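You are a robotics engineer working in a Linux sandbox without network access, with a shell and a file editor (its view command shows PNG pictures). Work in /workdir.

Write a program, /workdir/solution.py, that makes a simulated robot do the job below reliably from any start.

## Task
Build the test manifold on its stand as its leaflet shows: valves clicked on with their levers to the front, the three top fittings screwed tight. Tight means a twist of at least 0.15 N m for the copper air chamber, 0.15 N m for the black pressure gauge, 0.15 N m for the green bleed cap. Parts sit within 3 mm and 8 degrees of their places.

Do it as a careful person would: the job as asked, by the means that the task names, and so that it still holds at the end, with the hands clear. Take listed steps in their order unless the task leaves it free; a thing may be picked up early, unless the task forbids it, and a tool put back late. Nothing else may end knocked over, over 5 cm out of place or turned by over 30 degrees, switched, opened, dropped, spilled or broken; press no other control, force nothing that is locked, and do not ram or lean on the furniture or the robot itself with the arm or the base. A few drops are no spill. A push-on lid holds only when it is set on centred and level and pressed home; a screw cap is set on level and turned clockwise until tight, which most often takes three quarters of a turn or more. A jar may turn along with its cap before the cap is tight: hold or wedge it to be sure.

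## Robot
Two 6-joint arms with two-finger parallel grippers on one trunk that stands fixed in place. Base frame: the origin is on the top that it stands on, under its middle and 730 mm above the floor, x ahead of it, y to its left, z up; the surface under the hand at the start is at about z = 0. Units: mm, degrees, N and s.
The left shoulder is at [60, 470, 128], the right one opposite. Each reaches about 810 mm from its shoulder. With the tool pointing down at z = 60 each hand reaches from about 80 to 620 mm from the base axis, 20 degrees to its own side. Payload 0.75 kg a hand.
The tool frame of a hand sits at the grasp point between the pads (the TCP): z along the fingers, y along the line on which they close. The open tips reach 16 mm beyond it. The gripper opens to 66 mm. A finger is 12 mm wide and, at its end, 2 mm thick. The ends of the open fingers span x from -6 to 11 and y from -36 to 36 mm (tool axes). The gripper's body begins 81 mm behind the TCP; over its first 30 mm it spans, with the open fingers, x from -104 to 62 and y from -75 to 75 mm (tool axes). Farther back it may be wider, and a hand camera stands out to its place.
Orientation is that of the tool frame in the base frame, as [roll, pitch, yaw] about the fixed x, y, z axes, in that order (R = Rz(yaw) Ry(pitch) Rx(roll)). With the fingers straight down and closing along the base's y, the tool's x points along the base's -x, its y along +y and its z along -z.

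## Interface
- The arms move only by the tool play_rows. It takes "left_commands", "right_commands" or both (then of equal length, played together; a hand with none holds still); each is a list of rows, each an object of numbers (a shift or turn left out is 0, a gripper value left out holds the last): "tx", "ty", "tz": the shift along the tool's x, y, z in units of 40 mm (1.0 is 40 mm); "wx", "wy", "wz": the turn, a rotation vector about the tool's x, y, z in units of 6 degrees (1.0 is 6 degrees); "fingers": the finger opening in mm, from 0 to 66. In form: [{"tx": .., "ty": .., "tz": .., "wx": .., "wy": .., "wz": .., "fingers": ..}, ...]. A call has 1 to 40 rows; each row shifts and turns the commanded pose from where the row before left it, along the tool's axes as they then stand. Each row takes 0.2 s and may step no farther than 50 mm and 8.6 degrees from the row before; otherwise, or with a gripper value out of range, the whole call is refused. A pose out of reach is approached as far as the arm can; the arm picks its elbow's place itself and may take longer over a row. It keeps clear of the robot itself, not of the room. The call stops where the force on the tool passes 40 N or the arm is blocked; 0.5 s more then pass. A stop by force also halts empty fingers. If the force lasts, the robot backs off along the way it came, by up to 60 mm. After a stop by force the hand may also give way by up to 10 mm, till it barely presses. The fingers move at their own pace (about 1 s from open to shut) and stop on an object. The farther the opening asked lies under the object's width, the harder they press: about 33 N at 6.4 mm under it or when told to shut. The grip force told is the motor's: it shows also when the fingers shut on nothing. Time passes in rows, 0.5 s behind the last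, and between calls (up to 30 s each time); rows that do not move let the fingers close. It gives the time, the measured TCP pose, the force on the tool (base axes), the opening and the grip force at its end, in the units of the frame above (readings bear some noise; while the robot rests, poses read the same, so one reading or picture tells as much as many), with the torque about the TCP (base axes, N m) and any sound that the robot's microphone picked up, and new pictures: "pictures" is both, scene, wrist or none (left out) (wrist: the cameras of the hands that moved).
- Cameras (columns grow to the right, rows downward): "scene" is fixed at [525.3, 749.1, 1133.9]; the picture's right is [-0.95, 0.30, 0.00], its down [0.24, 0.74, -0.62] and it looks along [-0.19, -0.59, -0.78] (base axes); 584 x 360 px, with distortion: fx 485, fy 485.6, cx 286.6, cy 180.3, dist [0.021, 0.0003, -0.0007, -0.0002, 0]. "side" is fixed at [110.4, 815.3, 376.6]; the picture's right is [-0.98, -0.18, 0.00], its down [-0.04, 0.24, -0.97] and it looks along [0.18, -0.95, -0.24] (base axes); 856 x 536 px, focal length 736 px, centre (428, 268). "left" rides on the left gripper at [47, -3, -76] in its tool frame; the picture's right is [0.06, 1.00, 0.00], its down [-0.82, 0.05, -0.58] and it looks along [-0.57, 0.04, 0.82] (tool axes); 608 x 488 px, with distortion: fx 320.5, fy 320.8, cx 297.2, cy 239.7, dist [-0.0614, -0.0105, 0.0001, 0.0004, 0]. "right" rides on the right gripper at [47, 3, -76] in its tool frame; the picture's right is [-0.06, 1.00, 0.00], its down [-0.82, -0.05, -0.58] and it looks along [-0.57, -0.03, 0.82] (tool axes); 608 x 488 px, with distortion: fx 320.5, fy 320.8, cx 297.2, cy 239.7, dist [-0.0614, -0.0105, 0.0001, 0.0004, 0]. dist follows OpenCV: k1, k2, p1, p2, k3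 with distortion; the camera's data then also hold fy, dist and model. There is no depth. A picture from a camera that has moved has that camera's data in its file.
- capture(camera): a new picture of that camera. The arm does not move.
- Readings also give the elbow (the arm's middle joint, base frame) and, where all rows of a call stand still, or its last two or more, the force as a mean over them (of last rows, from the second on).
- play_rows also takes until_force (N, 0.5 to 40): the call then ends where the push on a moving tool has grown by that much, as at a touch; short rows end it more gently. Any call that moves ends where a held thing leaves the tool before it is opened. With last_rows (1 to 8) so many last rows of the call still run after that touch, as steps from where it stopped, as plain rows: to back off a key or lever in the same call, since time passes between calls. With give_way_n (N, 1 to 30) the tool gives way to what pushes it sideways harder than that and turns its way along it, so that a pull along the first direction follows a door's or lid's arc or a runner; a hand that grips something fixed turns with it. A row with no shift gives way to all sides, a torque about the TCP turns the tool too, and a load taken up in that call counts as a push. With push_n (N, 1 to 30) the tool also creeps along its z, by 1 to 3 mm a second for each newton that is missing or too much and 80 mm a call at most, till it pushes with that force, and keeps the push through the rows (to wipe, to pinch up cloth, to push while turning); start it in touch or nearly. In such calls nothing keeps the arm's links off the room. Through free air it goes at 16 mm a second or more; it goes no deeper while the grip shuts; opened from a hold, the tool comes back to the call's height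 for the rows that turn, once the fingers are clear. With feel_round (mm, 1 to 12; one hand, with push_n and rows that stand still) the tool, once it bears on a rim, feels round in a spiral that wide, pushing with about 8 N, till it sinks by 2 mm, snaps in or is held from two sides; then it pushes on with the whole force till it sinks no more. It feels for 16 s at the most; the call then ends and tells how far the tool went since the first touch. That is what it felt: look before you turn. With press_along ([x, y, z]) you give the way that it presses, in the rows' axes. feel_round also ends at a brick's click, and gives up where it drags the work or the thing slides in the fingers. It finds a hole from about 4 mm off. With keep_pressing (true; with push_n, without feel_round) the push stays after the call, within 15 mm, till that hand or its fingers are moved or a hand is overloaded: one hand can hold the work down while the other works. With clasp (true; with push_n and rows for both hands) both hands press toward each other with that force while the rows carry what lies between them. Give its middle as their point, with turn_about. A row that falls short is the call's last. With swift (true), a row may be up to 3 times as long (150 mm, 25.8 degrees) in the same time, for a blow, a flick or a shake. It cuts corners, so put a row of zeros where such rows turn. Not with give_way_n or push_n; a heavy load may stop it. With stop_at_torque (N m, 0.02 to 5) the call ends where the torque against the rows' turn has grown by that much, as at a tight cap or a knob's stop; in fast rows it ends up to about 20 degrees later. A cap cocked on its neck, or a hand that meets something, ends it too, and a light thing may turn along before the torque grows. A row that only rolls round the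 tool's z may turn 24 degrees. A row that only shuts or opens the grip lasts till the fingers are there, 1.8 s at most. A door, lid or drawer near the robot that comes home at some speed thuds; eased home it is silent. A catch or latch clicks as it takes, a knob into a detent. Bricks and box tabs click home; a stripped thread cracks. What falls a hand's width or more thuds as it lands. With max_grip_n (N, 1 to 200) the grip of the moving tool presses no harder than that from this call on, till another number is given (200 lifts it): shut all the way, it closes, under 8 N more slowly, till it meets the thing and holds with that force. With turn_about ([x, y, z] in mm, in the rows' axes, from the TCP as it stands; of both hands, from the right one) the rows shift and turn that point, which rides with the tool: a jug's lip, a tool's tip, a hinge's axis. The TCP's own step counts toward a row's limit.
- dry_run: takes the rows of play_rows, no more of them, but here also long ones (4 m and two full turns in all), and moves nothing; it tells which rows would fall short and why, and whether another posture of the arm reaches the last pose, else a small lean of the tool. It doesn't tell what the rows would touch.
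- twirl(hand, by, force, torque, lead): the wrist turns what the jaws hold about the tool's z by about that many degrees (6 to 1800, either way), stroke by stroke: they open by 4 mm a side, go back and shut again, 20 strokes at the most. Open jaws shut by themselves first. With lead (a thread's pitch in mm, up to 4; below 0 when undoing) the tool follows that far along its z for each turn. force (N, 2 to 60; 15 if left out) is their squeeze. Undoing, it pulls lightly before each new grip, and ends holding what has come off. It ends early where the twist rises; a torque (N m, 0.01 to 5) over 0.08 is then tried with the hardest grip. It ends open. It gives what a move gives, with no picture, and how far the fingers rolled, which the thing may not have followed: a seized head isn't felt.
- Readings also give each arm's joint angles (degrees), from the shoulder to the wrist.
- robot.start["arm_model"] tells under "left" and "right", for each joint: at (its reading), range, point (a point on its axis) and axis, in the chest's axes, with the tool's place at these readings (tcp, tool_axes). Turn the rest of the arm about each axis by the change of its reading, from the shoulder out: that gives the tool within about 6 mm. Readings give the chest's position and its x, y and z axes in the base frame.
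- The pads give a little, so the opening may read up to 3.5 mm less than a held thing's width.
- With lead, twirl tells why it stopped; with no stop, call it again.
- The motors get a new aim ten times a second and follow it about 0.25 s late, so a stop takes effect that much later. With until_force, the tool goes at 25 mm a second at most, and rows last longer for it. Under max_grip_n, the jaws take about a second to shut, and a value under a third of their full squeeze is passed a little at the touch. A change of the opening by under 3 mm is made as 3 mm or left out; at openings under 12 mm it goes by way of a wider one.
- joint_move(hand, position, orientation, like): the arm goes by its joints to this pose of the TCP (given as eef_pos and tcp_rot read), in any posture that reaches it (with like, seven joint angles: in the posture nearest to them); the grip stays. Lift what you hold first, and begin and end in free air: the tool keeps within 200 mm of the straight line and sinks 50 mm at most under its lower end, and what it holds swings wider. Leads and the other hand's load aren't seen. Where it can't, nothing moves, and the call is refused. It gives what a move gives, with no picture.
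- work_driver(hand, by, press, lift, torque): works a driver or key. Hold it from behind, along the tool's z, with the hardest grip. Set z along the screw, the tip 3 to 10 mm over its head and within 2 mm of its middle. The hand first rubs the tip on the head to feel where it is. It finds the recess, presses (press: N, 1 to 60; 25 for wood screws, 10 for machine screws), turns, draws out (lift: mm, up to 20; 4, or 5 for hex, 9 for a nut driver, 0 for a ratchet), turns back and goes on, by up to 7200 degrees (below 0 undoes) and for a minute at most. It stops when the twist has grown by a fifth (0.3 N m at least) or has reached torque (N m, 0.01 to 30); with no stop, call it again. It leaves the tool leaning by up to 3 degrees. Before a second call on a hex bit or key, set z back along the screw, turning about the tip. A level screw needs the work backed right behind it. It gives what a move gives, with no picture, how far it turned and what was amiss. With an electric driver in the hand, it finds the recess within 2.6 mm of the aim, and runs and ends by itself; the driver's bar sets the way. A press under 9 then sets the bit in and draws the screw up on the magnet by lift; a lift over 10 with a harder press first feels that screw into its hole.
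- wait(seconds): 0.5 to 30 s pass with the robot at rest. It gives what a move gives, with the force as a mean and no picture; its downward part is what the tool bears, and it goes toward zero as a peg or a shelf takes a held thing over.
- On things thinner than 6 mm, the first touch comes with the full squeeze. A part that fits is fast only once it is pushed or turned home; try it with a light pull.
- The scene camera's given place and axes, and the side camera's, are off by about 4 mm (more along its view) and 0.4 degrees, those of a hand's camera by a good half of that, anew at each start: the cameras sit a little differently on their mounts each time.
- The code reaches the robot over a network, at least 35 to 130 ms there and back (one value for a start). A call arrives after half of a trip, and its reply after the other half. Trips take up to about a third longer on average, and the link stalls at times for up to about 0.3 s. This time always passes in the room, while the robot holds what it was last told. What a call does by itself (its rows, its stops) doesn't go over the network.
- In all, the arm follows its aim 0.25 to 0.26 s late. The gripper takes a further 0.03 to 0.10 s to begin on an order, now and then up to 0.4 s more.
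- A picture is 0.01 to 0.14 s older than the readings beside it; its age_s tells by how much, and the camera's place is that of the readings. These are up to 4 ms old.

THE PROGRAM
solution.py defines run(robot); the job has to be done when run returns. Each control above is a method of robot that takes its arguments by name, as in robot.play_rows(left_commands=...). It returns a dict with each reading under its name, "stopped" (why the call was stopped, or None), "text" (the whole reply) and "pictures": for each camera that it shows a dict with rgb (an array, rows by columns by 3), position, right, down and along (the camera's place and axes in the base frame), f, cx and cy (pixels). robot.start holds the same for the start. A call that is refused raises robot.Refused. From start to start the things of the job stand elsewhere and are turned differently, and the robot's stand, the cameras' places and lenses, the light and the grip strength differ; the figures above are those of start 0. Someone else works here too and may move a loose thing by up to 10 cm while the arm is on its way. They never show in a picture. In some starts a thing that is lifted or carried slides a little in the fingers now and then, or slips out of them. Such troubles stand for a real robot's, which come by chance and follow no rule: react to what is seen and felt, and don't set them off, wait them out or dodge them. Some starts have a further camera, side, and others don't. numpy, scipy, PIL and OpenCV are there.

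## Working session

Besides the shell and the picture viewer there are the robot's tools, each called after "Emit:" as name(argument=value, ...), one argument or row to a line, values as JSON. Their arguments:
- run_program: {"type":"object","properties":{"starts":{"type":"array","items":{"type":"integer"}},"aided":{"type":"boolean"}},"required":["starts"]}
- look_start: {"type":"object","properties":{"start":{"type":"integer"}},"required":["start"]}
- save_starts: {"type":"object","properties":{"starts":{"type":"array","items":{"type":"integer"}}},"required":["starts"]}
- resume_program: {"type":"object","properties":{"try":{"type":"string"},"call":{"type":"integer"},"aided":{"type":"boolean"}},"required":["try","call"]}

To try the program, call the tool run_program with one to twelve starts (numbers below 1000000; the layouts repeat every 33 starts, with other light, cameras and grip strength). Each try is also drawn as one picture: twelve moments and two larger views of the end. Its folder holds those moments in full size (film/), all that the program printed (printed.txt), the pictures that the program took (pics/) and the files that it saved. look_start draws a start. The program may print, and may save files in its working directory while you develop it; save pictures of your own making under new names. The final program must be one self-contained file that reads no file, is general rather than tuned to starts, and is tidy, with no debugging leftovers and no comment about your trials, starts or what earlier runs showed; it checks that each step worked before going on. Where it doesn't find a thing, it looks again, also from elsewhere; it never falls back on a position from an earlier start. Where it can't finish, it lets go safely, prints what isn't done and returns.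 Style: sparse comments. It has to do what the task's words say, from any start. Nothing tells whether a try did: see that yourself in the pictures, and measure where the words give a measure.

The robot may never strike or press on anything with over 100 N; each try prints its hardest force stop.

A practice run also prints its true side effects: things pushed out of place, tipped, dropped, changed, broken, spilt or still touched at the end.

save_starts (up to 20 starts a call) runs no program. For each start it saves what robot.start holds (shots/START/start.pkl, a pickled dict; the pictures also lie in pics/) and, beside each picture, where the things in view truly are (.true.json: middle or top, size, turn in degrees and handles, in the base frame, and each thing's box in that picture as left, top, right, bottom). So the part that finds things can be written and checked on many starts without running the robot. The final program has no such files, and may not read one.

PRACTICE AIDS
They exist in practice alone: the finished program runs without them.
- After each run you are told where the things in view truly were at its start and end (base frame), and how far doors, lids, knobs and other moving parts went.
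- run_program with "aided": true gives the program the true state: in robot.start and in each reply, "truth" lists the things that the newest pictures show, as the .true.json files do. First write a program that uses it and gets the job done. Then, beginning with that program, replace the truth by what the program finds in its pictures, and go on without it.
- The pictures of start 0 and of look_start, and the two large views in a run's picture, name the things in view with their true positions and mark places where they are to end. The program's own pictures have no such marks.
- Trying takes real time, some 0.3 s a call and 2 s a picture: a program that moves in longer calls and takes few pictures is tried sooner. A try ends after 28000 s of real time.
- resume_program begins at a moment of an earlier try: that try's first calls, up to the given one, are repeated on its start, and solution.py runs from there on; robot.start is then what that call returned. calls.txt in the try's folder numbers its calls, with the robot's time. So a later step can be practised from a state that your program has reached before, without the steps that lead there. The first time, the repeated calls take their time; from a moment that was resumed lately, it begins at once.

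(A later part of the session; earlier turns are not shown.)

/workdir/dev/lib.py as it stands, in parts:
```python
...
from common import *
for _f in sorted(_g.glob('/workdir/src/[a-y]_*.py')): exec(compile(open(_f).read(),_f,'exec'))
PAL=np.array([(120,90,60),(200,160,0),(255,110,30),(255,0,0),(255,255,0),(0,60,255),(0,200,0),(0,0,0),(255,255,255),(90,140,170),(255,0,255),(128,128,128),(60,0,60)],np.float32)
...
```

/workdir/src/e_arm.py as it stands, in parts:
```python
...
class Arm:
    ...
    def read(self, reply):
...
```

```bash
cd /workdir; cat src/j_plan.py src/i_room.py
```

```text
# ---------------------------------------------------------------- planning grasps

PAD = vec(2.0, 0, 8)
BACK, LIFT, SPARE, HOVER = 55.0, 45.0, 6.0, 14.0
THREAD, LEAD = 4.0, 1.35
CAMERA = vec(47, 0, -76)
ALONG_TUBE, OVER_LEVER = frame(ry(90), (0, 0, 2)), frame(None, (6.4, 0, 0))
# stretches to take a part by: their axis, their half width, and places along it with a cost each
VALVE_GRIPS = [(np.eye(4), 13.3, [(25, 0), (-25, 0)]), (np.eye(4), 15.9, [(-2, 0)]), (OVER_LEVER, 22.3, [(0, 0.8)])]
GRIPS = {
    'red': VALVE_GRIPS, 'yellow': VALVE_GRIPS, 'blue': VALVE_GRIPS,
    'pipe': [(np.eye(4), 7.6, [(33, 0), (-33, 0), (10, 0.1), (-10, 0.1)])],
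    'sleeve': [(np.eye(4), 16.8, [(15, 0), (-15, 0)])],
    'header': [(ALONG_TUBE, 12.8, [(0, 0), (40, 1), (-40, 1)]), (np.eye(4), 13.1, [(-23, 0.2)])],
    'chamber': [(np.eye(4), 13.1, [(16, 0), (-6, 0.1)])],
    'gauge': [(np.eye(4), 24.7, [(9.5, 0)]), (np.eye(4), 11.2, [(-12, 0.4)])],
    'cap': [(np.eye(4), 15.1, [(10, 0), (7, 0.1)]), (np.eye(4), 11.1, [(-8, 0.2)])],
}
END_ON = {'pipe': 2.5, 'sleeve': 1.0, 'chamber': 1.0}
MEETING_PLACES = [(215, 0, 215), (215, 90, 200), (215, -90, 200), (300, 130, 230), (180, 0, 300), (300, 60, 380)]


class Grasp:
    """A pose of the tool in a part's frame."""

    def __init__(self, pose, width, cost=0.0, key=None, axis=EZ, flat=False):
        self.pose, self.width, self.cost, self.key, self.axis, self.flat = pose, width, cost, key, axis, flat
        self.opening = min(66.0, width + 2 * SPARE)


def backed(T, far):
    return shifted(T, -far * T[:3, 2])


def list_grasps(thing):
    found, shape = [], thing.free_kind.shape
    for axis, radius, places in GRIPS[thing.sort]:
        hand = np.vstack([hand_points(2 * radius + 2.5), hand_points(2 * radius + 2 * SPARE)])
        radii = np.r_[BEAD_RADII * (BEADS[:, 2] < -45), BEAD_RADII + 2.5]
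        for (place, cost), lean, depth in itertools.product(places, range(-165, 181, 15), (0, 3.5)):
            key, flat = (radius, place, lean, depth), axis is OVER_LEVER
            poses = [axis @ frame(R, place * EZ - R @ (PAD + depth * EZ))
                     for R in (rz(turn) @ ry(lean) @ DOWN for turn in ((90, 270) if flat else turns(24)))]
            end_on = abs(wrap(angle(apply(poses[0], CAMERA), axis[:3, 2]), 180))
            cost += depth * (0.1 if radius < 10 else 0.3) + END_ON.get(thing.sort, 0) * max(0, 1 - end_on / 28)
            X = np.array([apply(T, hand) for T in poses[:1 if thing.round else 24]])
            gaps = clearance([(shape, np.eye(4))], X, radii, 2.0)
            found += [Grasp(T, 2 * radius, cost, key if thing.round else key + (k,), axis[:3, 2], flat)
                      for k, T in enumerate(poses) if gaps[0 if thing.round else k] > 0]
    return found


def strain_of(q):
    """A cost for postures near the joints' limits."""
    return max(0.0, 1 - slack(q) / 20) ** 2 + 0.15 * (q[3] / 90) ** 2 + 0.05 * (q[5] / 150) ** 4


class Planner:
    """Chooses the grasps by which a part gets from where it is to a goal, with handovers if need be."""

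    def __init__(self, world, goal, barred=(), more=()):
        thing = goal.thing
        self.world, self.thing, self.goal, self.barred = world, thing, goal, barred
        thing.free_kind.grasps = self.grasps = getattr(thing.free_kind, 'grasps', None) or list_grasps(thing)
        self.rooms = {arm: Room(world, arm, [thing], beside=[]) for arm in world.arms.values()}
        self.reached, self.seats, self.onwards, self.finals, self.more = {}, {}, {}, {}, more

    def ways(self, arm, grasp):
        if grasp.key is None or (arm, grasp.key) not in self.reached:
            self.reached[arm, grasp.key] = self.goal.ways(arm, grasp)
        return self.reached[arm, grasp.key]

    def floor(self, arm, grasp):
        """A lower bound on what seat gives."""
        return min([cost for cost, _ in self.ways(arm, grasp)], default=np.inf)

    def seat(self, arm, grasp):
        """The cost of setting the part in with this grasp, and the goal's variant for that."""
        if grasp.key is None or (arm, grasp.key) not in self.seats:
            self.seats[arm, grasp.key] = self.goal.best_way(self.rooms[arm], grasp, self.ways(arm, grasp))
        return self.seats[arm, grasp.key]

    def final_grasps(self, arm):
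        """The grasps that may do for setting the part in, by a lower bound on their cost."""
        if arm not in self.finals:
            costs = [(grasp.cost + self.floor(arm, grasp), grasp) for grasp in self.grasps]
            self.finals[arm] = sorted((pair for pair in costs if pair[0] < 8), key=lambda pair: pair[0])
        return self.finals[arm]

    def best_final(self, arm):
        best = (10.0, None)
        for floor, grasp in self.final_grasps(arm):
            if floor < best[0] and grasp.cost + self.seat(arm, grasp)[0] < best[0]:
                best = (grasp.cost + self.seat(arm, grasp)[0], grasp)
        return best

    def elbow_room(self, hold, grasp):
        """The gap between a hand that holds the part and one that comes to take it."""
        points = hand_points(grasp.opening)
        gap = 30.0
        for width, far, away in ((hold.width, 0, 0), (hold.opening, 0, 0), (hold.width, 25, 0), (hold.opening, 0, 25)):
            X = apply(backed(grasp.pose, far), hand_points(grasp.width) if width > hold.width else points)
            gap = min(gap, clearance(hand_solids(backed(hold.pose, away), width), X, 1.6 * BEAD_RADII, 12.0))
            if gap < 3:
                break
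        return gap

    def meeting(self, giver, hold, grasp):
        """The cost of the best pose in the air for a handover, and that pose of the part."""
        taker, a, b = giver.mate, hold.pose[:3, 2], grasp.pose[:3, 2]
        level = rotv(swing(a - b, EY if giver.side == 'right' else -EY))
        ways = [rz(yaw) @ rx(tip) @ ry(roll) @ level for yaw in (0, 25, -25) for tip in (0, 30, -30) for roll in turns(12)]
        ways = [R for R in ways if max(R[2] @ a, R[2] @ b) < 0.2]
        for k, place in enumerate(MEETING_PLACES):
            options = []
            for R in ways:
                T = frame(R, place - R @ grasp.pose[:3, 3])
                first = giver.joints_for(T @ hold.pose, 8)
                second = None if first is None else taker.joints_for(T @ grasp.pose, 8)
                if second is not None:
                    options.append((0.1 * k + strain_of(first) + strain_of(second), T, first, second))
            for cost, T, first, second in sorted(options, key=lambda option: option[0])[:6]:
                lines = [arm.line(backed(T @ g.pose, BACK), T @ g.pose, 4) for arm, g in ((giver, hold), (taker, grasp))]
                if None in lines:
                    continue
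                points = apply(T, self.thing.kind.skin)
                if min(self.rooms[giver].gaps(lines[0][::2], 66).min(), self.rooms[taker].gaps(lines[1][::2], 66).min(),
                       clearance(self.rooms[giver].solids, points), points[:, 2].min() - 40) > 20:
                    return cost, T
        return np.inf, None

    def onward(self, arm, hold, passes):
        """The cheapest way on from a hold: its cost, and the other hand's grasp and the meeting if it is needed."""
        best = (self.seat(arm, hold)[0], None, None)
        if passes == 0 or best[0] < 1:
            return best
        options = self.final_grasps(arm.mate)
        if passes > 1:
            floor, upright = 1 + self.best_final(arm)[0], hold.pose[:3, 2]
            options = options + [(floor + g.cost + 0.3 * abs(g.pose[2, 2]) + 0.1 * (1 + g.pose[:3, 2] @ upright), g)
                                 for g in self.grasps[::2] if abs(g.pose[2, 2]) < 0.6 and g.pose[:3, 2] @ upright < 0.1]
            options.sort(key=lambda pair: pair[0])
        tried = 0
        for floor, grasp in options:
            if 1 + floor + 0.15 >= best[0] or tried > (8 if best[0] < 10 else 30):
                break
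            if (arm.mate, grasp.key) in self.barred or grasp.pose[:3, 2] @ hold.pose[:3, 2] > 0.5:
                continue
            gap = self.elbow_room(hold, grasp)
            if gap < 3:
                continue
            cost = 1 + grasp.cost + 0.7 * (1 - gap / 12) ** 2
            rest = self.onward_cached(arm.mate, grasp, passes - 1)
            tried += 0.25
            if cost + rest + 0.15 < min(best[0], 10):
                tried += 0.75
                extra, T = self.meeting(arm, hold, grasp)
                if cost + rest + extra < best[0]:
                    best = (cost + rest + extra, grasp, T)
        return best

    def onward_cached(self, arm, grasp, passes):
        if (arm, grasp.key, passes) not in self.onwards:
            self.onwards[arm, grasp.key, passes] = self.onward(arm, grasp, passes)[0]
        return self.onwards[arm, grasp.key, passes]

    def reach_in(self, arm, grasp):
        """The cost of taking the part up from where it lies with this grasp, and the opening to come with."""
        T, room = self.thing.pose @ grasp.pose, Room(self.world, arm, [self.thing], list(self.more))
        lines = arm.line(backed(T, BACK), T, 3), arm.line(T, shifted(T, LIFT * EZ), 3)
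        if None in lines:
            return np.inf, None
        for opening, least in ((grasp.opening, 1.5), (grasp.width + SPARE, -0.5)):
            gap = room.gaps(lines[0][-1:], opening, 10.0)[0]
            if gap > least:
                gap = min(gap, room.gaps(lines[0][:-1] + lines[1][1:], opening, 10.0).min())
            if gap > least:
                above = [q for q in (arm.joints_for(shifted(backed(T, BACK), z * EZ)) for z in (0, 40, 80)) if q is not None]
                cost = 0.8 * (1 - min(gap, 8) / 8) ** 2 + 0.6 * (1 - max(0, room.gaps(above, opening).min()) / 30) ** 2
                return cost + 0.4 * (opening < grasp.opening) + 3 * (gap < 1.5), opening
        return np.inf, None

    def pick(self):
        """The best first grasp: its whole cost, the arm, the grasp and the opening."""
        options, pose = [], self.thing.pose
        floors = {arm: self.best_final(arm)[0] for arm in self.rooms}
        for grasp in self.grasps:
            T = pose @ grasp.pose
            lean = angle(T[:3, 2], -EZ)
            for arm in self.rooms if lean < 80 else ():
                q = None if (arm, grasp.key) in self.barred else arm.joints_for(T, 3)
                if q is not None:
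                    cost = grasp.cost + (lean / 60) ** 2 + 0.5 * (T[2, 1] / 0.5) ** 2 + strain_of(q)
                    floor = min(max(self.floor(arm, grasp), floors[arm] - grasp.cost), 1.15 + floors[arm.mate], 2.3 + floors[arm])
                    options.append((cost + floor, cost, arm, grasp))
        best = (10.0, None, None, None)
        for floor, cost, arm, grasp in sorted(options, key=lambda option: option[0]):
            if floor >= best[0] - 0.1:
                break
            passes = 2 if best[1] is None or len(self.onwards) < 80 else 0
            if cost + (self.onwards.get((arm, grasp.key, 2), 0) if passes else self.floor(arm, grasp)) < best[0]:
                extra, opening = self.reach_in(arm, grasp)
                if floor + extra < best[0] and cost + extra + self.onward_cached(arm, grasp, passes) < best[0]:
                    best = (cost + extra + self.onward_cached(arm, grasp, passes), arm, grasp, opening)
        return best


class Goal:
    """Where a part is to sit, and how far over that it starts to go in."""

    def __init__(self, thing, anchor, place, variants, entry=0.0, lean=60.0):
        self.thing, self.anchor, self.place, self.variants = thing, anchor, place, variants
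        self.entry, self.lean = entry, lean
        self.threaded, self.clicks = (entry > 0 and thing.sort in sorts for sorts in (FITTINGS, VALVES))

    @property
    def pose(self):
        return self.anchor.pose @ self.place

    def nearest(self):
        """The variant to which the part's present pose is nearest."""
        R = self.pose[:3, :3].T @ self.thing.pose[:3, :3]
        return self.variants[(self.variants[:, :3, :3] * R).sum((1, 2)).argmax()]

    def error(self):
        """How far the part is beside and above its place, and by how much it is turned."""
        twist = twist_from(self.pose @ self.nearest(), self.thing.pose)
        return norm(twist[:2]), twist[2], norm(twist[3:5] if self.thing.round else twist[3:])

    def turned(self, T, by):
        """A tool pose turned clockwise about the seat's line."""
        return turned(T, -by * EZ, self.pose[:3, 3])

    def sweep(self, room, T, opening, step=15):
        """How far back and how far on the hand is free to turn about the seat's line."""
        arm, ends = room.arm, []
        for sign in (-1, 1):
            path = [arm.joints_for(T)]
            while len(path) * step < 300:
                q = arm.joints_for(shifted(self.turned(T, sign * step * len(path)), 1.5 * EZ), 4)
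                if q is None or np.abs(q - path[-1]).max() > 3 * step or room.gaps([q], opening, 10.0)[0] < 3:
                    break
                path.append(q)
            ends.append(sign * step * (len(path) - 1))
        return ends

    def ways(self, arm, grasp):
        """The best few variants that the arm reaches with this grasp, with their costs."""
        options = []
        for variant in self.variants[(self.variants[:, 2, :3] @ grasp.pose[:3, 2]) < -math.cos(math.radians(1.65 * self.lean))]:
            T = self.pose @ variant @ grasp.pose
            ends = [arm.joints_for(shifted(T, rise * EZ), 4) for rise in (-3, self.entry + HOVER)]
            if ends[0] is not None and ends[1] is not None:
                cost = (angle(T[:3, 2], -EZ) / self.lean) ** 2 + strain_of(ends[0]) + strain_of(ends[1])
                low = apply(variant @ grasp.pose, PAD)[2] < 0 and self.thing.sort == 'sleeve'
                options.append((cost + 0.7 * (self.clicks and grasp.width > 30) + 0.8 * low, variant))
        options.sort(key=lambda option: option[0])
        return options[:4] + options[4::2 + 2 * self.threaded]

    def best_way(self, room, grasp, ways):
        """The cheapest of these ways in which the hand keeps clear."""
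        arm, best = room.arm, (np.inf, None)
        for cost, variant in ways:
            if cost > best[0] - 0.05:
                break
            T = self.pose @ variant @ grasp.pose
            lines = arm.line(T, shifted(T, (self.entry + HOVER) * EZ), 3), arm.line(T, backed(T, 35), 3)
            gap = 0 if None in lines else room.gaps(lines[0][::2] + lines[1][1:], grasp.opening, 10.0).min()
            cost += 0.8 * (1 - gap / 10) ** 2
            if gap > 2 and cost < best[0] and self.threaded:
                low, high = self.sweep(room, shifted(T, THREAD * EZ), grasp.opening, 20)
                cost += np.inf if high - low < 40 else 50 / (high - low) + 0.3 * (high < 40) + 2 * (grasp.width < 24)
            if gap > 2 and cost < best[0]:
                best = (cost, variant)
        return best

# ---------------------------------------------------------------- keeping clear

FINGER_BLOCKS = [FINGER, corners((-25, 24), (3, 26), (-75, -46))]


def hand_beads():
    """Balls that cover a hand: their middles, their radii and how they move with the opening."""
    fine, coarse = skin(FINGER, 3.5), np.vstack([skin(block, 9) for block in FINGER_BLOCKS])
    finger = np.vstack([FINGER, fine[fine[:, 2] > -14], coarse[coarse[:, 2] <= -14]])
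    body = np.vstack([skin(corners(*block), 16) for block in HAND_BLOCKS])
    wrist = np.outer(np.arange(-230, -139, 22), EZ)
    radius = np.clip(-finger[:, 2] / 20, 0, 3)
    return (np.vstack([finger, finger * (1, -1, 1), body, wrist]),
            np.r_[radius, radius, [5] * len(body), [44] * len(wrist)],
            np.repeat([0.5, -0.5, 0], [len(finger), len(finger), len(body) + len(wrist)]))


BEADS, BEAD_RADII, BEAD_SLIDE = hand_beads()
FINGER_SOLIDS = {k: solid([block * (1, k, 1) for block in FINGER_BLOCKS]) for k in (1, -1)}
LINK = Shape().rod(-40, 340, 42, HIDDEN).done()
LINK_MARKS = np.linspace(0, 1, 9)[:, None]


def hand_points(gap):
    return BEADS + np.outer(BEAD_SLIDE * gap, EY)


def hand_solids(T, gap):
    return [(HAND_SCREEN, T)] + [(shape, T @ frame(None, k * gap / 2 * EY)) for k, shape in FINGER_SOLIDS.items()]


def arm_solids(arm, q, gap):
    joints = chain(arm.side, q + arm.offsets)[2][1:4] + arm.base
    links = [(LINK, frame(rotv(swing(EZ, b - a)), a)) for a, b in zip(joints, joints[1:])]
    return hand_solids(arm.pose_at(q), gap) + links


class Room:
    """What one arm has to keep clear of."""

    def __init__(self, world, arm, without=(), beside=None):
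        self.arm, mate = arm, arm.mate
        things = [t for t in world.known() if t not in without and t.holder is not arm]
        self.solids = [(t.kind.shape, t.pose) for t in things] + world.boards + world.obstacles
        self.solids += arm_solids(mate, mate.q, mate.gap) if beside is None else beside
        self.load = next((apply(t.local, t.kind.skin) for t in world.known() if t.holder is arm and t not in without),
                         np.zeros((0, 3)))

    def gaps(self, path, gap, limit=30.0):
        arm, hand = self.arm, np.vstack([hand_points(gap), self.load])
        radii = np.r_[BEAD_RADII, np.zeros(len(self.load)), [45] * 14]
        X = []
        for q in path:
            shoulder, elbow, wrist = chain(arm.side, q + arm.offsets)[2][1:4] + arm.base
            X.append(np.vstack([apply(arm.pose_at(q), hand), elbow + LINK_MARKS * (wrist - elbow),
                                elbow + LINK_MARKS[:5] * (shoulder - elbow)]))
        X = np.array(X)
        return np.minimum(clearance(self.solids, X, radii, limit), (X[..., 2] - radii).min(1))

    def passable(self, a, b, gap, ends, margin):
        """Whether a straight joint move keeps the margin, which may shrink to that of the way's two ends."""
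        n = 1 + int(np.abs((b - a) * (9, 9, 7, 4, 4, 2)).sum() / 22)
        path = a + np.outer(np.arange(1, n + 1) / n, b - a)
        tools = np.array([forward(self.arm.side, q)[:3, 3] for q in path])
        need = np.min([np.full(n, margin)] + [own + 0.1 * np.linalg.norm(tools - at, axis=1) for at, own in ends], 0) - 1
        order = np.argsort(np.arange(n) * 0.618034 % 1)
        return all((self.gaps(path[i], gap, margin + 1) >= need[i]).all() for i in np.split(order, [3, 9, 20, 40]) if len(i))

    def lifted(self, q, far):
        """A posture near q, most often higher and nearer to the shoulder."""
        arm = self.arm
        T = arm.pose_at(q)
        way = RNG.normal(0, 0.5, 3) + 0.8 * EZ - 0.3 * T[:3, 2] + 0.3 * unit(SHOULDER[arm.side] - T[:3, 3])
        found = arm.joints_for(shifted(T, way * RNG.uniform(0.3, 1) * far), 2)
        return found if found is not None and np.abs(found - q).max() < 70 else q - RNG.uniform(0, far / 8) * EYE6[1]

    def route(self, goal, gap):
        """Stops for a free way from where the arm is to the goal, or None."""
        start = self.arm.q
        ends = [(forward(self.arm.side, q)[:3, 3], own) for q, own in zip((start, goal), self.gaps([start, goal], gap))]
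        for margin, tries in ((22, 70), (12, 120), (7, 200)):
            def free(a, b):
                return self.passable(a, b, gap, ends, margin)

            if free(start, goal):
                return [goal]
            trees = [[start]], [[goal]]
            for k in range(tries):
                own, other = trees[k % 2], trees[1 - k % 2]
                stem = own[RNG.integers(len(own)) if k % 4 > 1 else 0]
                q = self.lifted(stem[-1], min(70 + 4 * k, RNG.uniform(80, 260)))
                if slack(q) > 0 and free(stem[-1], q):
                    own.append(stem + [q])
                    for limb in other[:1] + sorted(other[1:], key=lambda limb: limb[-1][1])[:3]:
                        if free(q, limb[-1]):
                            stops = (own[-1] + limb[::-1])[::1 - 2 * (k % 2)]
                            for j in range(len(stops) - 2, 0, -1):
                                if free(stops[j - 1], stops[j + 1]):
                                    del stops[j]
                            return stops[1:]
        return None
```

```bash
cd /workdir/dev; cat > sub.py <<'E'
def sub(f,a,b,n=1):
    f=f if f.endswith('.py') else f+'.py'
    s=open('/workdir/src/'+f).read()
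    assert s.count(a)>=1,(f,a)
    assert n==0 or s.count(a)==n,(f,a,s.count(a))
    open('/workdir/src/'+f,'w').write(s.replace(a,b))
E
python e1.py && echo ok; cd ..; grep -n "anchor()\|barred\|put_on_stand\|free=" src/*.py; cat dev/mk.sh; cat dev/t13.py; cat dev/lib.py
```

```text
ok
src/k_hands.py:186:    def take(self, arm, thing, grasp, opening, still_free=lambda: True):
src/m_job.py:156:        world.put_on_stand(thing, world.stand.pose @ place_of(step), spread(0.6, 0.6, 0.3, 0.4, 0.4, 0.6))
#!/bin/bash
cd /workdir; (echo "import os; os.environ['OMP_NUM_THREADS']=os.environ['OPENBLAS_NUM_THREADS']='1'"; cat src/[a-y]_*.py dev/harness.py ${1:+dev/$1.py}) > solution.py; python -m py_compile solution.py; python -m pyflakes solution.py 2>/dev/null | grep -v redefinition
from lib import *
import time,sys
# offline rehearsal of the plans from a survey checkpoint
def trace(what,*a):
    if 0: print('   spot',a[0],a[1].round())
for f in sys.argv[1:]:
    j=from_ck(f);w=j.world;t0=time.process_time();out=[]
    def put_aside(th,g=None):
        g=g or j.free_spot(th);c,arm,gr,op=Planner(w,g).pick;out.append('ASIDE %s %.1f %s'%(th.name,c,g.pose[:2,3].round()))
        if arm is not None: th.local=g.pose@g.variants[0]
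    j.put_aside=put_aside;j.locate=lambda t:None
    if w.lost(): print('LOST',[t.name for t in w.lost()])
    j.make_room()
    while j.left_to_do():
        step=j.left_to_do()[0]
        if all(t.local is None for t in w.things.values() if t.sort==step[0] and not t.seated): j.placed[step]=w.stand;continue
        th=j.choose(step);g=j.goal(step,th);c,arm,gr,op=j.prepare(g).pick
        out.append('%s %.1f%s'%(th.name[:3],c,'' if c<4 else ' '+str(gr and gr.key)))
        th.local=g.pose;th.seated=True;j.placed[step]=th
    print(f.split('/')[-2],'%.0fs'%(time.process_time()-t0),' | '.join(out))
import glob as _g
from common import *
for _f in sorted(_g.glob('/workdir/src/[a-y]_*.py')): exec(compile(open(_f).read(),_f,'exec'))
PAL=np.array([(120,90,60),(200,160,0),(255,110,30),(255,0,0),(255,255,0),(0,60,255),(0,200,0),(0,0,0),(255,255,255),(90,140,170),(255,0,255),(128,128,128),(60,0,60)],np.float32)
def classes(ph): return (ODDS[ph.cells(ph.soft)]@PAL).astype(np.uint8)
def readT(r,h): return frame(Rot.from_euler('xyz',r[h+'_tcp_rot'],degrees=True).as_matrix(),r[h+'_eef_pos'])
def overlay(ph,scene,k=2,ks=None,reach=3,gain=None):
    im=up(np.clip(ph.rgb*(gain or 125/np.exp(ph.wood[2])),0,255).astype(np.uint8),k)
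    for i in (range(len(scene)) if ks is None else ks):
        c=ph.match(ph.contour(scene,i),reach)
        for u,o,t in zip(c['uv'],c['offset'],c['trust']):
            cv2.circle(im,tuple(int(x) for x in((u+.5)*k-.5)*16),14,(0,255,0) if t>.3 and abs(o)<1.2 else (255,0,255) if t>.3 else (0,255,255),-1,cv2.LINE_AA,4)
    return im
class Fake:
    def __init__(s,st): s.start=st;s.n=0
def from_ck(f):
    import gzip
    src=open('/workdir/dev/harness.py').read();exec(src[src.index('def job_from'):src.index('def restore')],globals())
    r=Fake(load(0));r.Refused=KeyError
    return job_from(r,pickle.load(gzip.open(_g.glob(f)[-1],'rb')))
def shot_of(d,n):
    import pickle,json
    from PIL import Image
    c=pickle.load(open(d+'/calls.pkl','rb'));ns=[k for k,_,o,r in c if o.get('pictures')=='wrist']
    fs=sorted((f for f in _g.glob(d+'/pics/*.png') if '/000_' not in f),key=lambda f:int(f.split('/')[-1].split('_')[0]))
    f=fs[ns.index(n)];js=json.load(open(f[:-3]+'json'));js['rgb']=np.array(Image.open(f).convert('RGB'));js['file']=f;return js
```

```bash
cd /workdir; for s in 0 3 9; do echo == $s; grep -E "^(TROUBLE|CRASH|STOPPED|END|lost|checkpoint s)|pick|spot|error" runs/029_start$s/log.txt | cut -c1-170; done
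```

```text
== 0
lost [] stand [351.82 -91.81]
checkpoint survey 36 65.3 real 386 cpu 68
  spot header [ 152. -148.   32.] 86.08
  pick header 0.0 right (12.8, 0, -90, 0, 0)
TROUBLE Trouble('the header slipped out') call 48 ['put_aside', 'hover', 'go', 'check']
  spot header [ 152. -148.   13.] 85.69
  pick header 0.44 right (13.1, -23, 90, 0, 18)
  spot red [104. -52.  15.] 71.84
  spot sleeve 2 [104. -52.  27.] 76.77
  pick red 3.75 left (15.9, -2, 105, 3.5, 9)
  error red 0.54 1.72 0.58
checkpoint step1 132 294.2 real 633 cpu 91
  pick yellow 1.07 left (13.3, -25, -90, 0, 5)
  error yellow 0.6 1.95 0.4
checkpoint step2 182 384.6 real 742 cpu 98
  spot blue [104. -52.  35.] 73.62
  pick blue 0.0 left (15.9, -2, 0, 0, 10)
  pick blue 0.01 right (13.3, 25, 0, 0, 13)
  error blue 0.03 1.32 0.8
checkpoint step3 239 508.4 real 870 cpu 115
  pick pipe 1 0.26 left (7.6, 33, -15, 0)
  error pipe 1 0.57 0.25 0.19
checkpoint step4 280 570.2 real 939 cpu 117
  pick pipe 2 1.03 left (7.6, 33, -30, 0)
  error pipe 2 1.68 -0.51 0.71
checkpoint step5 305 611.3 real 987 cpu 119
  pick pipe 3 1.82 left (7.6, 10, -15, 0)
  error pipe 3 0.44 2.39 0.54
checkpoint step6 356 713.0 real 1115 cpu 125
  pick sleeve 2 0.59 left (16.8, -15, 150, 0)
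TROUBLE Trouble('things have moved') call 359 ['install', 'fetch', 'take']
  pick sleeve 2 0.2 left (16.8, -15, 165, 0)
  error sleeve 2 0.49 0.32 0.25
checkpoint step7 425 838.7 real 1271 cpu 131
  pick sleeve 1 0.12 right (16.8, 15, -15, 0)
TROUBLE Trouble('the right hand met something') call 434 ['install', 'fetch', 'take', 'settle']
  pick sleeve 1 0.12 right (16.8, 15, -15, 0)
  error sleeve 1 1.61 -2.42 0.75
checkpoint step8 485 939.3 real 1394 cpu 136
  error red 0.07 -0.02 0.53
  error yellow 0.18 -0.2 0.24
  error blue 0.66 0.04 1.39
  error pipe 1 0.51 0.37 0.62
  error pipe 2 0.37 0.19 0.41
  error pipe 3 1.61 0.31 0.8
  error sleeve 2 0.28 0.06 0.13
  error sleeve 1 2.36 0.12 1.03
  pick header 1.5 left (13.1, -23, 105, 0, 18)
TROUBLE Trouble('things have moved') call 493 ['install', 'fetch', 'take']
  pick header 2.07 left (13.1, -23, 105, 0, 17)
TROUBLE Trouble('the header does not go in') call 728 ['install', 'enter']
  error header 1.36 2.15 1.54
checkpoint step9 782 1368.5 real 2009 cpu 156
  pick cap 0.6 right (15.1, 10, 0, 0)
TROUBLE Trouble('the right arm was stopped: True') call 787 ['install', 'fetch', 'take', 'settle', 'slide', 'check']
  pick cap 0.67 right (15.1, 10, 0, 0)
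TROUBLE Trouble('the right arm was stopped: True') call 795 ['install', 'fetch', 'take', 'settle', 'slide', 'check']
  pick cap 0.58 right (15.1, 10, 0, 0)
TROUBLE Trouble('the right arm was stopped: True') call 802 ['install', 'fetch', 'take', 'settle', 'slide', 'check']
  pick cap 0.53 right (15.1, 10, 0, 0)
TROUBLE Trouble('the right arm was stopped: True') call 809 ['install', 'fetch', 'take', 'settle', 'slide', 'check']
  pick cap 0.5 right (15.1, 10, 0, 0)
TROUBLE Trouble('the right arm was stopped: True') call 816 ['install', 'fetch', 'take', 'settle', 'slide', 'check']
  pick cap 0.58 right (15.1, 10, 0, 0)
TROUBLE Trouble('the right arm was stopped: True') call 823 ['install', 'fetch', 'take', 'settle', 'slide', 'check']
  pick cap 0.53 right (15.1, 10, 0, 0)
TROUBLE Trouble('the right arm was stopped: True') call 830 ['install', 'fetch', 'take', 'settle', 'slide', 'check']
  pick cap 0.64 right (15.1, 10, 0, 0)
TROUBLE Trouble('the right arm was stopped: True') call 837 ['install', 'fetch', 'take', 'settle', 'slide', 'check']
STOPPED the right arm was stopped: True
END [('cap', -80.0, 226.3), ('gauge', 0, 231.3), ('chamber', 80.0, 250.8)] calls 841 real 2090 cpu 164
== 3
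lost [] stand [ 358.72 -185.41]
checkpoint survey 36 65.6 real 393 cpu 70
  pick red 1.12 left (13.3, -25, 90, 0, 7)
  error red 0.33 1.31 0.43
checkpoint step1 86 191.2 real 525 cpu 77
  pick yellow 1.21 left (13.3, -25, 105, 0, 7)
  error yellow 0.32 1.52 3.74
checkpoint step2 139 301.1 real 648 cpu 85
  pick blue 1.55 right (13.3, 25, 30, 0, 1)
  error blue 1.53 1.86 1.81
checkpoint step3 177 368.9 real 726 cpu 91
  pick pipe 1 1.03 right (7.6, 33, -30, 0)
  error pipe 1 1.21 0.84 0.79
checkpoint step4 213 429.6 real 788 cpu 93
  pick pipe 2 1.8 left (7.6, 10, -15, 0)
  error pipe 2 0.44 2.48 0.31
checkpoint step5 264 529.4 real 899 cpu 97
  pick pipe 3 1.8 left (7.6, 10, -15, 0)
  error pipe 3 0.45 0.62 0.44
checkpoint step6 325 646.3 real 1041 cpu 103
  pick sleeve 1 0.12 right (16.8, -15, 165, 0)
TROUBLE Trouble('the sleeve 1 does not go in') call 544 ['install', 'enter']
TROUBLE Trouble('the right arm was stopped: stopped in row 5 (right hand): the held thing left the tool; the commanded pose is now the measured one') call 586 ['install',
  error sleeve 1 0.22 -0.26 0.06
checkpoint step7 642 1079.4 real 1646 cpu 122
  pick sleeve 2 0.12 right (16.8, -15, 165, 0)
  error sleeve 2 0.59 0.21 0.69
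checkpoint step8 685 1156.5 real 1759 cpu 125
  error red 0.39 -0.11 0.51
  error yellow 0.24 -0.09 3.17
  error blue 0.58 0.03 0.92
  error pipe 1 0.88 -0.35 1.92
  error pipe 2 0.65 -0.19 0.7
  error pipe 3 1.84 -0.09 3.4
  error sleeve 1 0.26 -0.0 0.08
  error sleeve 2 0.83 0.12 0.69
  pick header 0.85 right (12.8, 0, 105, 0, 12)
  error header 2.18 4.94 1.67
  error header 1.04 -0.03 1.82
checkpoint step9 757 1276.9 real 1930 cpu 134
  pick cap 0.26 right (15.1, 7, 0, 0)
TROUBLE Trouble('the cap is not fast') call 818 ['install']
  error cap 0.48 -0.54 0.16
checkpoint step10 865 1635.2 real 2650 cpu 139
  pick gauge 0.17 right (24.7, 9.5, 0, 0)
  error gauge 0.62 0.36 0.77
checkpoint step11 943 1812.0 real 2993 cpu 144
  spot chamber [ 176.  -244.    13.5] 100.09
  pick chamber 10.0 None None
TROUBLE Cramped('there is no way to take the chamber') call 943 ['install', 'fetch']
  spot chamber [176.  -76.   13.5] 100.09
  pick chamber 10.0 None None
TROUBLE Cramped('there is no way to take the chamber') call 945 ['install', 'fetch']
  spot chamber [ 176.  -148.    13.5] 100.09
  pick chamber 10.0 None None
TROUBLE Cramped('there is no way to take the chamber') call 947 ['install', 'fetch']
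  spot chamber [ 176.  -292.    13.5] 100.09
  pick chamber 10.0 None None
TROUBLE Cramped('there is no way to take the chamber') call 949 ['install', 'fetch']
  spot chamber [ 176.  -100.    13.5] 100.09
  pick chamber 10.0 None None
TROUBLE Cramped('there is no way to take the chamber') call 951 ['install', 'fetch']
  spot chamber [ 176.  -100.    13.5] 100.09
  pick chamber 10.0 None None
TROUBLE Cramped('there is no way to take the chamber') call 953 ['install', 'fetch']
  spot chamber [ 176.  -148.    13.5] 100.09
  pick chamber 10.0 None None
TROUBLE Cramped('there is no way to take the chamber') call 955 ['install', 'fetch']
  spot chamber [ 176.  -124.    13.5] 100.09
  pick chamber 10.0 None None
TROUBLE Cramped('there is no way to take the chamber') call 957 ['install', 'fetch']
STOPPED there is no way to take the chamber
END [('chamber', 80.0, 250.8)] calls 961 real 3066 cpu 179
== 9
lost [] stand [306.13 -91.01]
checkpoint survey 36 66.8 real 363 cpu 69
  pick red 1.08 left (13.3, -25, 90, 0, 7)
  error red 0.81 1.73 0.4
checkpoint step1 94 206.3 real 576 cpu 89
  pick yellow 1.07 left (13.3, -25, -90, 0, 19)
  error yellow 0.32 1.35 0.78
checkpoint step2 142 302.2 real 688 cpu 98
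  spot blue [152. -28.  35.] 89.85
  pick blue 0.0 left (13.3, 25, 0, 0, 11)
  pick blue 0.01 right (13.3, 25, 0, 0, 21)
  error blue 0.06 0.06 0.62
checkpoint step3 199 412.0 real 805 cpu 107
  pick pipe 1 0.1 left (7.6, -10, 0, 0)
  error pipe 1 1.06 1.73 0.83
checkpoint step4 259 501.7 real 900 cpu 110
  pick pipe 2 0.88 left (7.6, -10, -15, 0)
  error pipe 2 0.25 0.3 0.47
checkpoint step5 309 596.2 real 1008 cpu 114
  pick pipe 3 1.83 left (7.6, 10, -15, 0)
  error pipe 3 0.45 0.14 1.33
checkpoint step6 360 703.0 real 1132 cpu 120
  pick sleeve 1 1.2 right (16.8, 15, -90, 0)
TROUBLE Trouble('the sleeve 1 is not seen in the hand') call 377 ['install', 'fetch', 'hand_over']
  error sleeve 1 0.72 1.24 0.46
checkpoint step7 458 879.4 real 1383 cpu 129
  pick sleeve 2 1.59 left (16.8, -15, 165, 0)
  error sleeve 2 1.65 -6.36 1.05
  error sleeve 2 1.53 -0.53 1.19
checkpoint step8 536 1026.9 real 1593 cpu 138
  error red 0.28 0.18 1.21
  error yellow 0.34 -0.18 1.66
  error blue 0.72 -0.01 1.42
  error pipe 1 0.95 -0.61 1.16
  error pipe 2 0.57 -0.12 0.46
  error pipe 3 1.9 -0.19 0.87
  error sleeve 1 1.16 0.12 0.19
  error sleeve 2 1.45 -0.15 0.93
  pick header 0.0 right (12.8, 0, -90, 0, 0)
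  error header 2.08 1.26 0.76
checkpoint step9 601 1134.4 real 1776 cpu 147
  pick cap 0.25 right (15.1, 7, 0, 0)
  error cap 0.2 0.52 0.73
checkpoint step10 653 1267.7 real 2017 cpu 150
  pick gauge 0.17 right (24.7, 9.5, 0, 0)
  error gauge 0.37 0.51 0.24
checkpoint step11 723 1426.1 real 2276 cpu 153
  pick chamber 3.54 right (13.1, -6, 120, 0)
TROUBLE Trouble('out of reach') call 758 ['install', 'enter', 'lift', 'slide']
  error chamber 1.95 4.62 0.54
  error chamber 5.41 3.98 0.28
TROUBLE Trouble('the chamber is not in its place') call 825 ['install', 'inspect']
  pick chamber 0.9 right (13.1, -6, -15, 0)
TROUBLE Trouble('the right hand met something') call 834 ['install', 'fetch', 'take', 'settle']
  error chamber 1.63 2.32 1.05
checkpoint step12 861 1728.4 real 2782 cpu 170
  error red 0.28 0.06 1.4
  error yellow 0.52 -0.42 1.35
  error blue 0.41 -0.26 0.76
  error pipe 1 0.97 -0.37 1.09
  error pipe 2 0.15 -0.03 1.16
  error pipe 3 1.48 -0.09 0.74
  error sleeve 1 0.57 -0.18 0.41
  error sleeve 2 1.42 -0.46 0.67
  error header 0.96 -0.46 0.82
  error cap 1.9 -1.11 0.62
  error gauge 1.11 -0.2 0.3
  error chamber 0.45 -0.11 0.16
END [] calls 868 real 2797 cpu 172
```

```bash
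cd /workdir; awk '/checkpoint step9/,/checkpoint step10/' runs/029_start3/log.txt | cut -c1-150 | grep -v "^  photo" | head -150
```

```text
checkpoint step9 757 1276.9 real 1930 cpu 134
  pick cap 0.26 right (15.1, 7, 0, 0)
  grip cap 30.2 28.5 33.0
  onward 0.16 None [ 2.24 -0.04 14.76] [ 0. -0. -1.]
checkpoint hover 766 1299.0 real 1955 cpu 135
  peck (0, 0)
  push 0 18.48 [1.06 0.47] [-0.01 -0.  ] [1.92 1.39 1.49]
  push 0.0 17.28 [0.52 0.13] [-0.01 -0.  ] [1.6  1.37 0.97]
  push 0.0 16.99 [-0.3   0.88] [-0. -0.] [1.4  1.02 0.83]
  push 1.5 14.39 [-0.57  0.31] [0. 0.] [1.7  1.   1.12]
  push 0.75 12.09 [-0.57  0.42] [0. 0.] [1.45 1.31 0.63]
  push 0.0 9.89 [-0.47  0.32] [0. 0.] [1.94 1.5  0.73]
  push 0.0 8.38 [-0.14  0.19] [0. 0.] [1.38 0.97 1.03]
  push 0.0 6.89 [0.19 0.63] [-0.  0.] [1.89 1.07 0.86]
  push 0 1.08 [0.12 0.17] [0. 0.] [1.39 1.25 1.06]
  push 0 -0.52 [0.02 0.27] [0. 0.] [2.08 1.17 0.9 ]
  entered -0.73 [0.65 0.82]
  push 0 -1.89 [-2.12 -1.66] [-0. -0.] [-1.77 -0.97 -1.06]
  push 0 -2.2 [-0.56 -0.57] [-0. -0.] [-1.49 -1.11  1.57]
  push 4 -2.42 [ 0.67 -0.48] [-0.  0.] [-1.55 -0.89  4.11]
  turn True 175 175.0 0.02 [-0.06 -0.03  0.09] [ 1.41 -0.19  3.11]
  turn False -160 175.0 -0.09 [ 0.    0.01 -0.02] [ 0.49  0.83 -0.27]
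  turn True 175 510.0 -0.05 [-0.02 -0.04  0.02] [ 1.52 -0.1   3.47]
  turn False -160 510.0 -0.1 [ 0.02 -0.04 -0.03] [1.11 1.39 0.98]
  turn True 175 845.0 -0.03 [0.05 0.06 0.04] [2.26 0.31 3.72]
  turn False -160 845.0 -0.08 [-0.01 -0.01 -0.01] [1.23 1.06 0.34]
  turn True 175 1180.0 -0.04 [0.02 0.06 0.03] [2.24 0.28 3.43]
  turn False -160 1180.0 -0.11 [-0.01  0.03 -0.04] [2.02 1.55 0.99]
  turn True 175 1515.0 -0.03 [-0.05  0.01  0.04] [2.59 0.49 2.94]
  turn False -160 1515.0 -0.12 [-0.03  0.03 -0.05] [0.78 1.12 0.14]
  turn True 175 1850.0 -0.06 [-0.02 -0.07  0.01] [ 1.3  -0.66  2.38]
TROUBLE Trouble('the cap is not fast') call 818 ['install']
checkpoint trouble 818 1465.2 real 2298 cpu 137
  grip cap 30.2 28.6 33.2
  push 0 -1.18 [-0.58 -0.04] [-0.01 -0.  ] [1.05 0.91 4.25]
  push 4 -1.28 [-1.47 -0.56] [-0.01 -0.  ] [-1.02 -0.35  4.81]
  turn True 175 175.0 -0.01 [ 0.03 -0.01  0.06] [0.02 0.18 3.32]
  turn False -160 175.0 -0.09 [-0.03  0.02 -0.02] [2.82 2.27 0.91]
  turn True 175 510.0 -0.01 [ 0.12 -0.04  0.06] [1.34 1.36 4.79]
  turn False -160 510.0 -0.13 [ 0.01  0.03 -0.06] [1.88 2.03 1.25]
  turn True 175 845.0 -0.02 [ 0.1  -0.06  0.05] [0.93 1.09 4.72]
  turn False -160 845.0 -0.1 [-0.03  0.03 -0.03] [1.35 1.19 0.51]
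  turn True 175 1180.0 -0.01 [ 0.11 -0.01  0.06] [1.51 1.04 5.16]
  turn False -160 1180.0 -0.09 [ 0.02 -0.05 -0.02] [1.21 1.59 0.47]
  turn True 175 1515.0 -0.02 [0.03 0.01 0.05] [1.19 1.24 4.04]
  turn False -160 1515.0 -0.1 [ 0.02  0.02 -0.03] [ 1.69  1.63 -0.07]
  turn True 175 1850.0 0.01 [-0.05  0.1   0.08] [2.16 1.6  6.02]
  error cap 0.48 -0.54 0.16
checkpoint step10 865 1635.2 real 2650 cpu 139
```

```bash
cd /workdir; awk '/checkpoint step11/,/checkpoint step12/' runs/029_start9/log.txt | cut -c1-170 | head -170
```

```text
checkpoint step11 723 1426.1 real 2276 cpu 153
  pick chamber 3.54 right (13.1, -6, 120, 0)
  photo 109 sight call 725 chamber 0.85/107/1.7
  grip chamber 26.2 25.5 33.7
  photo 110 load call 735 chamber 0.86/102/1.0
  onward 2.52 (13.1, -6, -15, 0) [  5.88  -0.41 -11.09] [-0.86  0.01  0.51]
  photo 111 load call 738 chamber 0.89/101/0.3
  photo 112 load call 740 chamber 0.76/93/2.4
  photo 113 load call 744 chamber 0.80/93/1.2
  grip chamber 26.2 25.5 33.7
  photo 114 load call 754 chamber 0.99/72/0.5
  photo 115 load call 755 chamber 0.76/99/1.3
  onward 0.92 None [-0.48 -0.08  1.05] [ 0.26 -0.01 -0.97]
checkpoint hover 757 1518.7 real 2388 cpu 165
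  peck (0, 0)
TROUBLE Trouble('out of reach') call 758 ['install', 'enter', 'lift', 'slide']
checkpoint trouble 758 1519.9 real 2389 cpu 165
  photo 116 load call 761 chamber 0.87/83/0.7
  onward 1.04 None [-0.56 -0.05  1.38] [ 0.25 -0.01 -0.97]
checkpoint hover 762 1525.0 real 2397 cpu 166
  peck (0, 0)
  photo 117 load call 765 stand 0.79/82/0.7 header 0.76/51/1.6 yellow 0.91/80/1.9 blue 0.77/68/1.0 sleeve1 0.64/25/0.8 chamber 0.88/83/0.3
  push 0 14.61 [ 0.07 -2.47] [0.   0.01] [ 3.13 -6.57  1.94]
  push 0 12.66 [-0.53 -0.9 ] [0.01 0.  ] [ 3.11 -5.79  1.84]
  push 0.0 8.98 [-0.3  -0.45] [0. 0.] [ 3.18 -5.95  2.48]
  push 0.0 7.08 [0.09 0.21] [0.   0.01] [ 2.74 -5.92  3.03]
  push 0 6.91 [-0.09  0.68] [-0.01  0.02] [ 2.88 -5.77  5.25]
  push 0 7.24 [-0.5   1.74] [-0.01  0.02] [-0.76  1.5  -0.93]
  photo 118 load call 772 stand 0.89/78/0.6 header 0.26/46/1.3 yellow 0.87/88/1.7 blue 0.80/65/1.1 sleeve1 0.66/34/0.4 chamber 0.87/82/0.3
  entered 7.08 [-0.78  2.59]
  push 0 6.72 [0.21 0.57] [0.   0.01] [ 1.64 -3.77  6.75]
  push 4 6.6 [0.14 0.61] [-0.    0.01] [ 1.4  -3.54 10.3 ]
  turn True 55 55.0 -0.01 [0.06 0.   0.06] [-1.99  3.57  1.38]
  turn False -50 55.0 -0.08 [-0.03  0.01 -0.02] [-2.64  5.65 -2.84]
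  turn True 55 160.0 0.03 [ 0.1  -0.01  0.09] [-3.03  4.32  1.4 ]
  turn False -50 160.0 -0.12 [-0.03  0.01 -0.06] [-1.88  5.74 -2.96]
  turn True 55 265.0 0.01 [ 0.07 -0.01  0.08] [-3.07  3.85  0.85]
  turn False -50 265.0 -0.11 [-0.08  0.01 -0.06] [-2.23  5.81 -2.98]
  turn True 55 370.0 -0.02 [ 0.1  -0.05  0.05] [-3.4   3.54  0.3 ]
  turn False -50 370.0 -0.16 [-0.03  0.   -0.1 ] [-1.91  5.61 -3.17]
  turn True 55 475.0 -0.02 [-0.08  0.01  0.06] [-3.2   3.8  -0.05]
  turn False -50 475.0 -0.08 [-0.04 -0.01 -0.02] [-2.28  5.83 -2.83]
  turn True 55 580.0 -0.02 [-0.14  0.    0.07] [-3.05  3.93  1.51]
  turn False -50 580.0 -0.11 [-0.03  0.02 -0.05] [-2.12  5.91 -2.85]
  turn True 55 685.0 -0.04 [-0.14  0.    0.05] [-2.84  3.93  1.4 ]
  turn False -50 685.0 -0.14 [-0.03 -0.01 -0.07] [-2.33  5.72 -2.94]
  turn True 55 790.0 0.02 [0.09 0.05 0.07] [-1.92  2.44  0.97]
  turn False -50 790.0 -0.16 [-0.03  0.01 -0.1 ] [-2.21  5.8  -3.04]
  turn True 55 895.0 -0.07 [-0.09 -0.07  0.03] [-2.96  3.67  0.12]
  turn False -50 895.0 -0.14 [-0.01  0.01 -0.07] [-2.3   5.79 -2.85]
  turn True 55 1000.0 -0.03 [ 0.01 -0.05  0.05] [-2.89  3.31  1.5 ]
  turn False -50 1000.0 -0.08 [-0.05 -0.01 -0.02] [-2.07  5.84 -3.03]
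  reply left 1650.8 stopped in row 11 (left hand): the torque grew by the amount asked; the commanded pose is now the measured one
  turn True 18.45 1068.45 -0.33 [ 0.05  0.09 -0.28] [ 2.2 -4.7  6.9]
  turn True 22.45 1072.45 0.05 [-0.15 -0.07  0.14] [-0.65  0.12 -0.42]
  turn True 26.45 1076.45 0.19 [-0.02 -0.08  0.28] [-1.84  1.81  0.96]
  turn True 30.45 1080.45 0.23 [-0.01 -0.06  0.32] [-1.87  2.28  2.14]
  turn True 34.45 1084.45 0.23 [-0.03 -0.09  0.33] [-1.9   1.06  1.83]
  photo 119 sight call 823 stand 0.56/85/0.8 red 0.99/74/0.8 gauge 0.81/77/1.0 cap 0.89/31/1.7 sleeve1 0.57/28/0.6 chamber 0.73/106/2.2
  error chamber 1.95 4.62 0.54
  photo 120 sight call 825 yellow 0.85/81/0.5 blue 0.89/54/0.7 gauge 0.84/74/0.9 cap 0.70/24/0.4 sleeve1 0.94/45/0.8 sleeve2 0.81/26/1.0 chamber* 0.77/83/0.7
  error chamber 5.41 3.98 0.28
TROUBLE Trouble('the chamber is not in its place') call 825 ['install', 'inspect']
checkpoint trouble 825 1665.0 real 2703 cpu 168
  pick chamber 0.9 right (13.1, -6, -15, 0)
  photo 121 sight call 830 sleeve1 0.67/18/1.1 chamber* 0.77/100/1.3
TROUBLE Trouble('the right hand met something') call 834 ['install', 'fetch', 'take', 'settle']
checkpoint trouble 834 1684.2 real 2718 cpu 169
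  photo 122 sight call 839 header 0.91/65/0.6 red 0.85/28/0.9 gauge 0.92/99/2.6 sleeve1 0.59/28/0.6 chamber 0.84/99/1.4
  grip chamber 26.2 25.5 33.3
  push 0 2.34 [0.73 0.37] [ 0.   -0.01] [1.88 3.1  3.28]
  push 4 2.26 [ 0.73 -0.62] [ 0. -0.] [0.52 0.3  1.18]
  reply right 1714.7 stopped in row 3 (right hand): the torque grew by the amount asked; the commanded pose is now the measured one
  turn True 6.67 6.67 -0.27 [-0.02 -0.01 -0.2 ] [0.9 3.9 5.1]
  turn False -105 6.67 -0.13 [-0.01 -0.03 -0.06] [-2.91 -3.74 -2.4 ]
  turn True -101 10.67 0.32 [ 0.16 -0.04  0.36] [4.39 5.04 5.33]
  turn True -97 14.67 0.35 [ 0.13 -0.12  0.38] [4.63 5.7  5.67]
  photo 123 sight call 861 red 1.00/32/0.8 gauge 0.98/47/1.9 sleeve1 0.61/22/1.1 chamber 0.78/103/0.9
  error chamber 1.63 2.32 1.05
checkpoint step12 861 1728.4 real 2782 cpu 170
```

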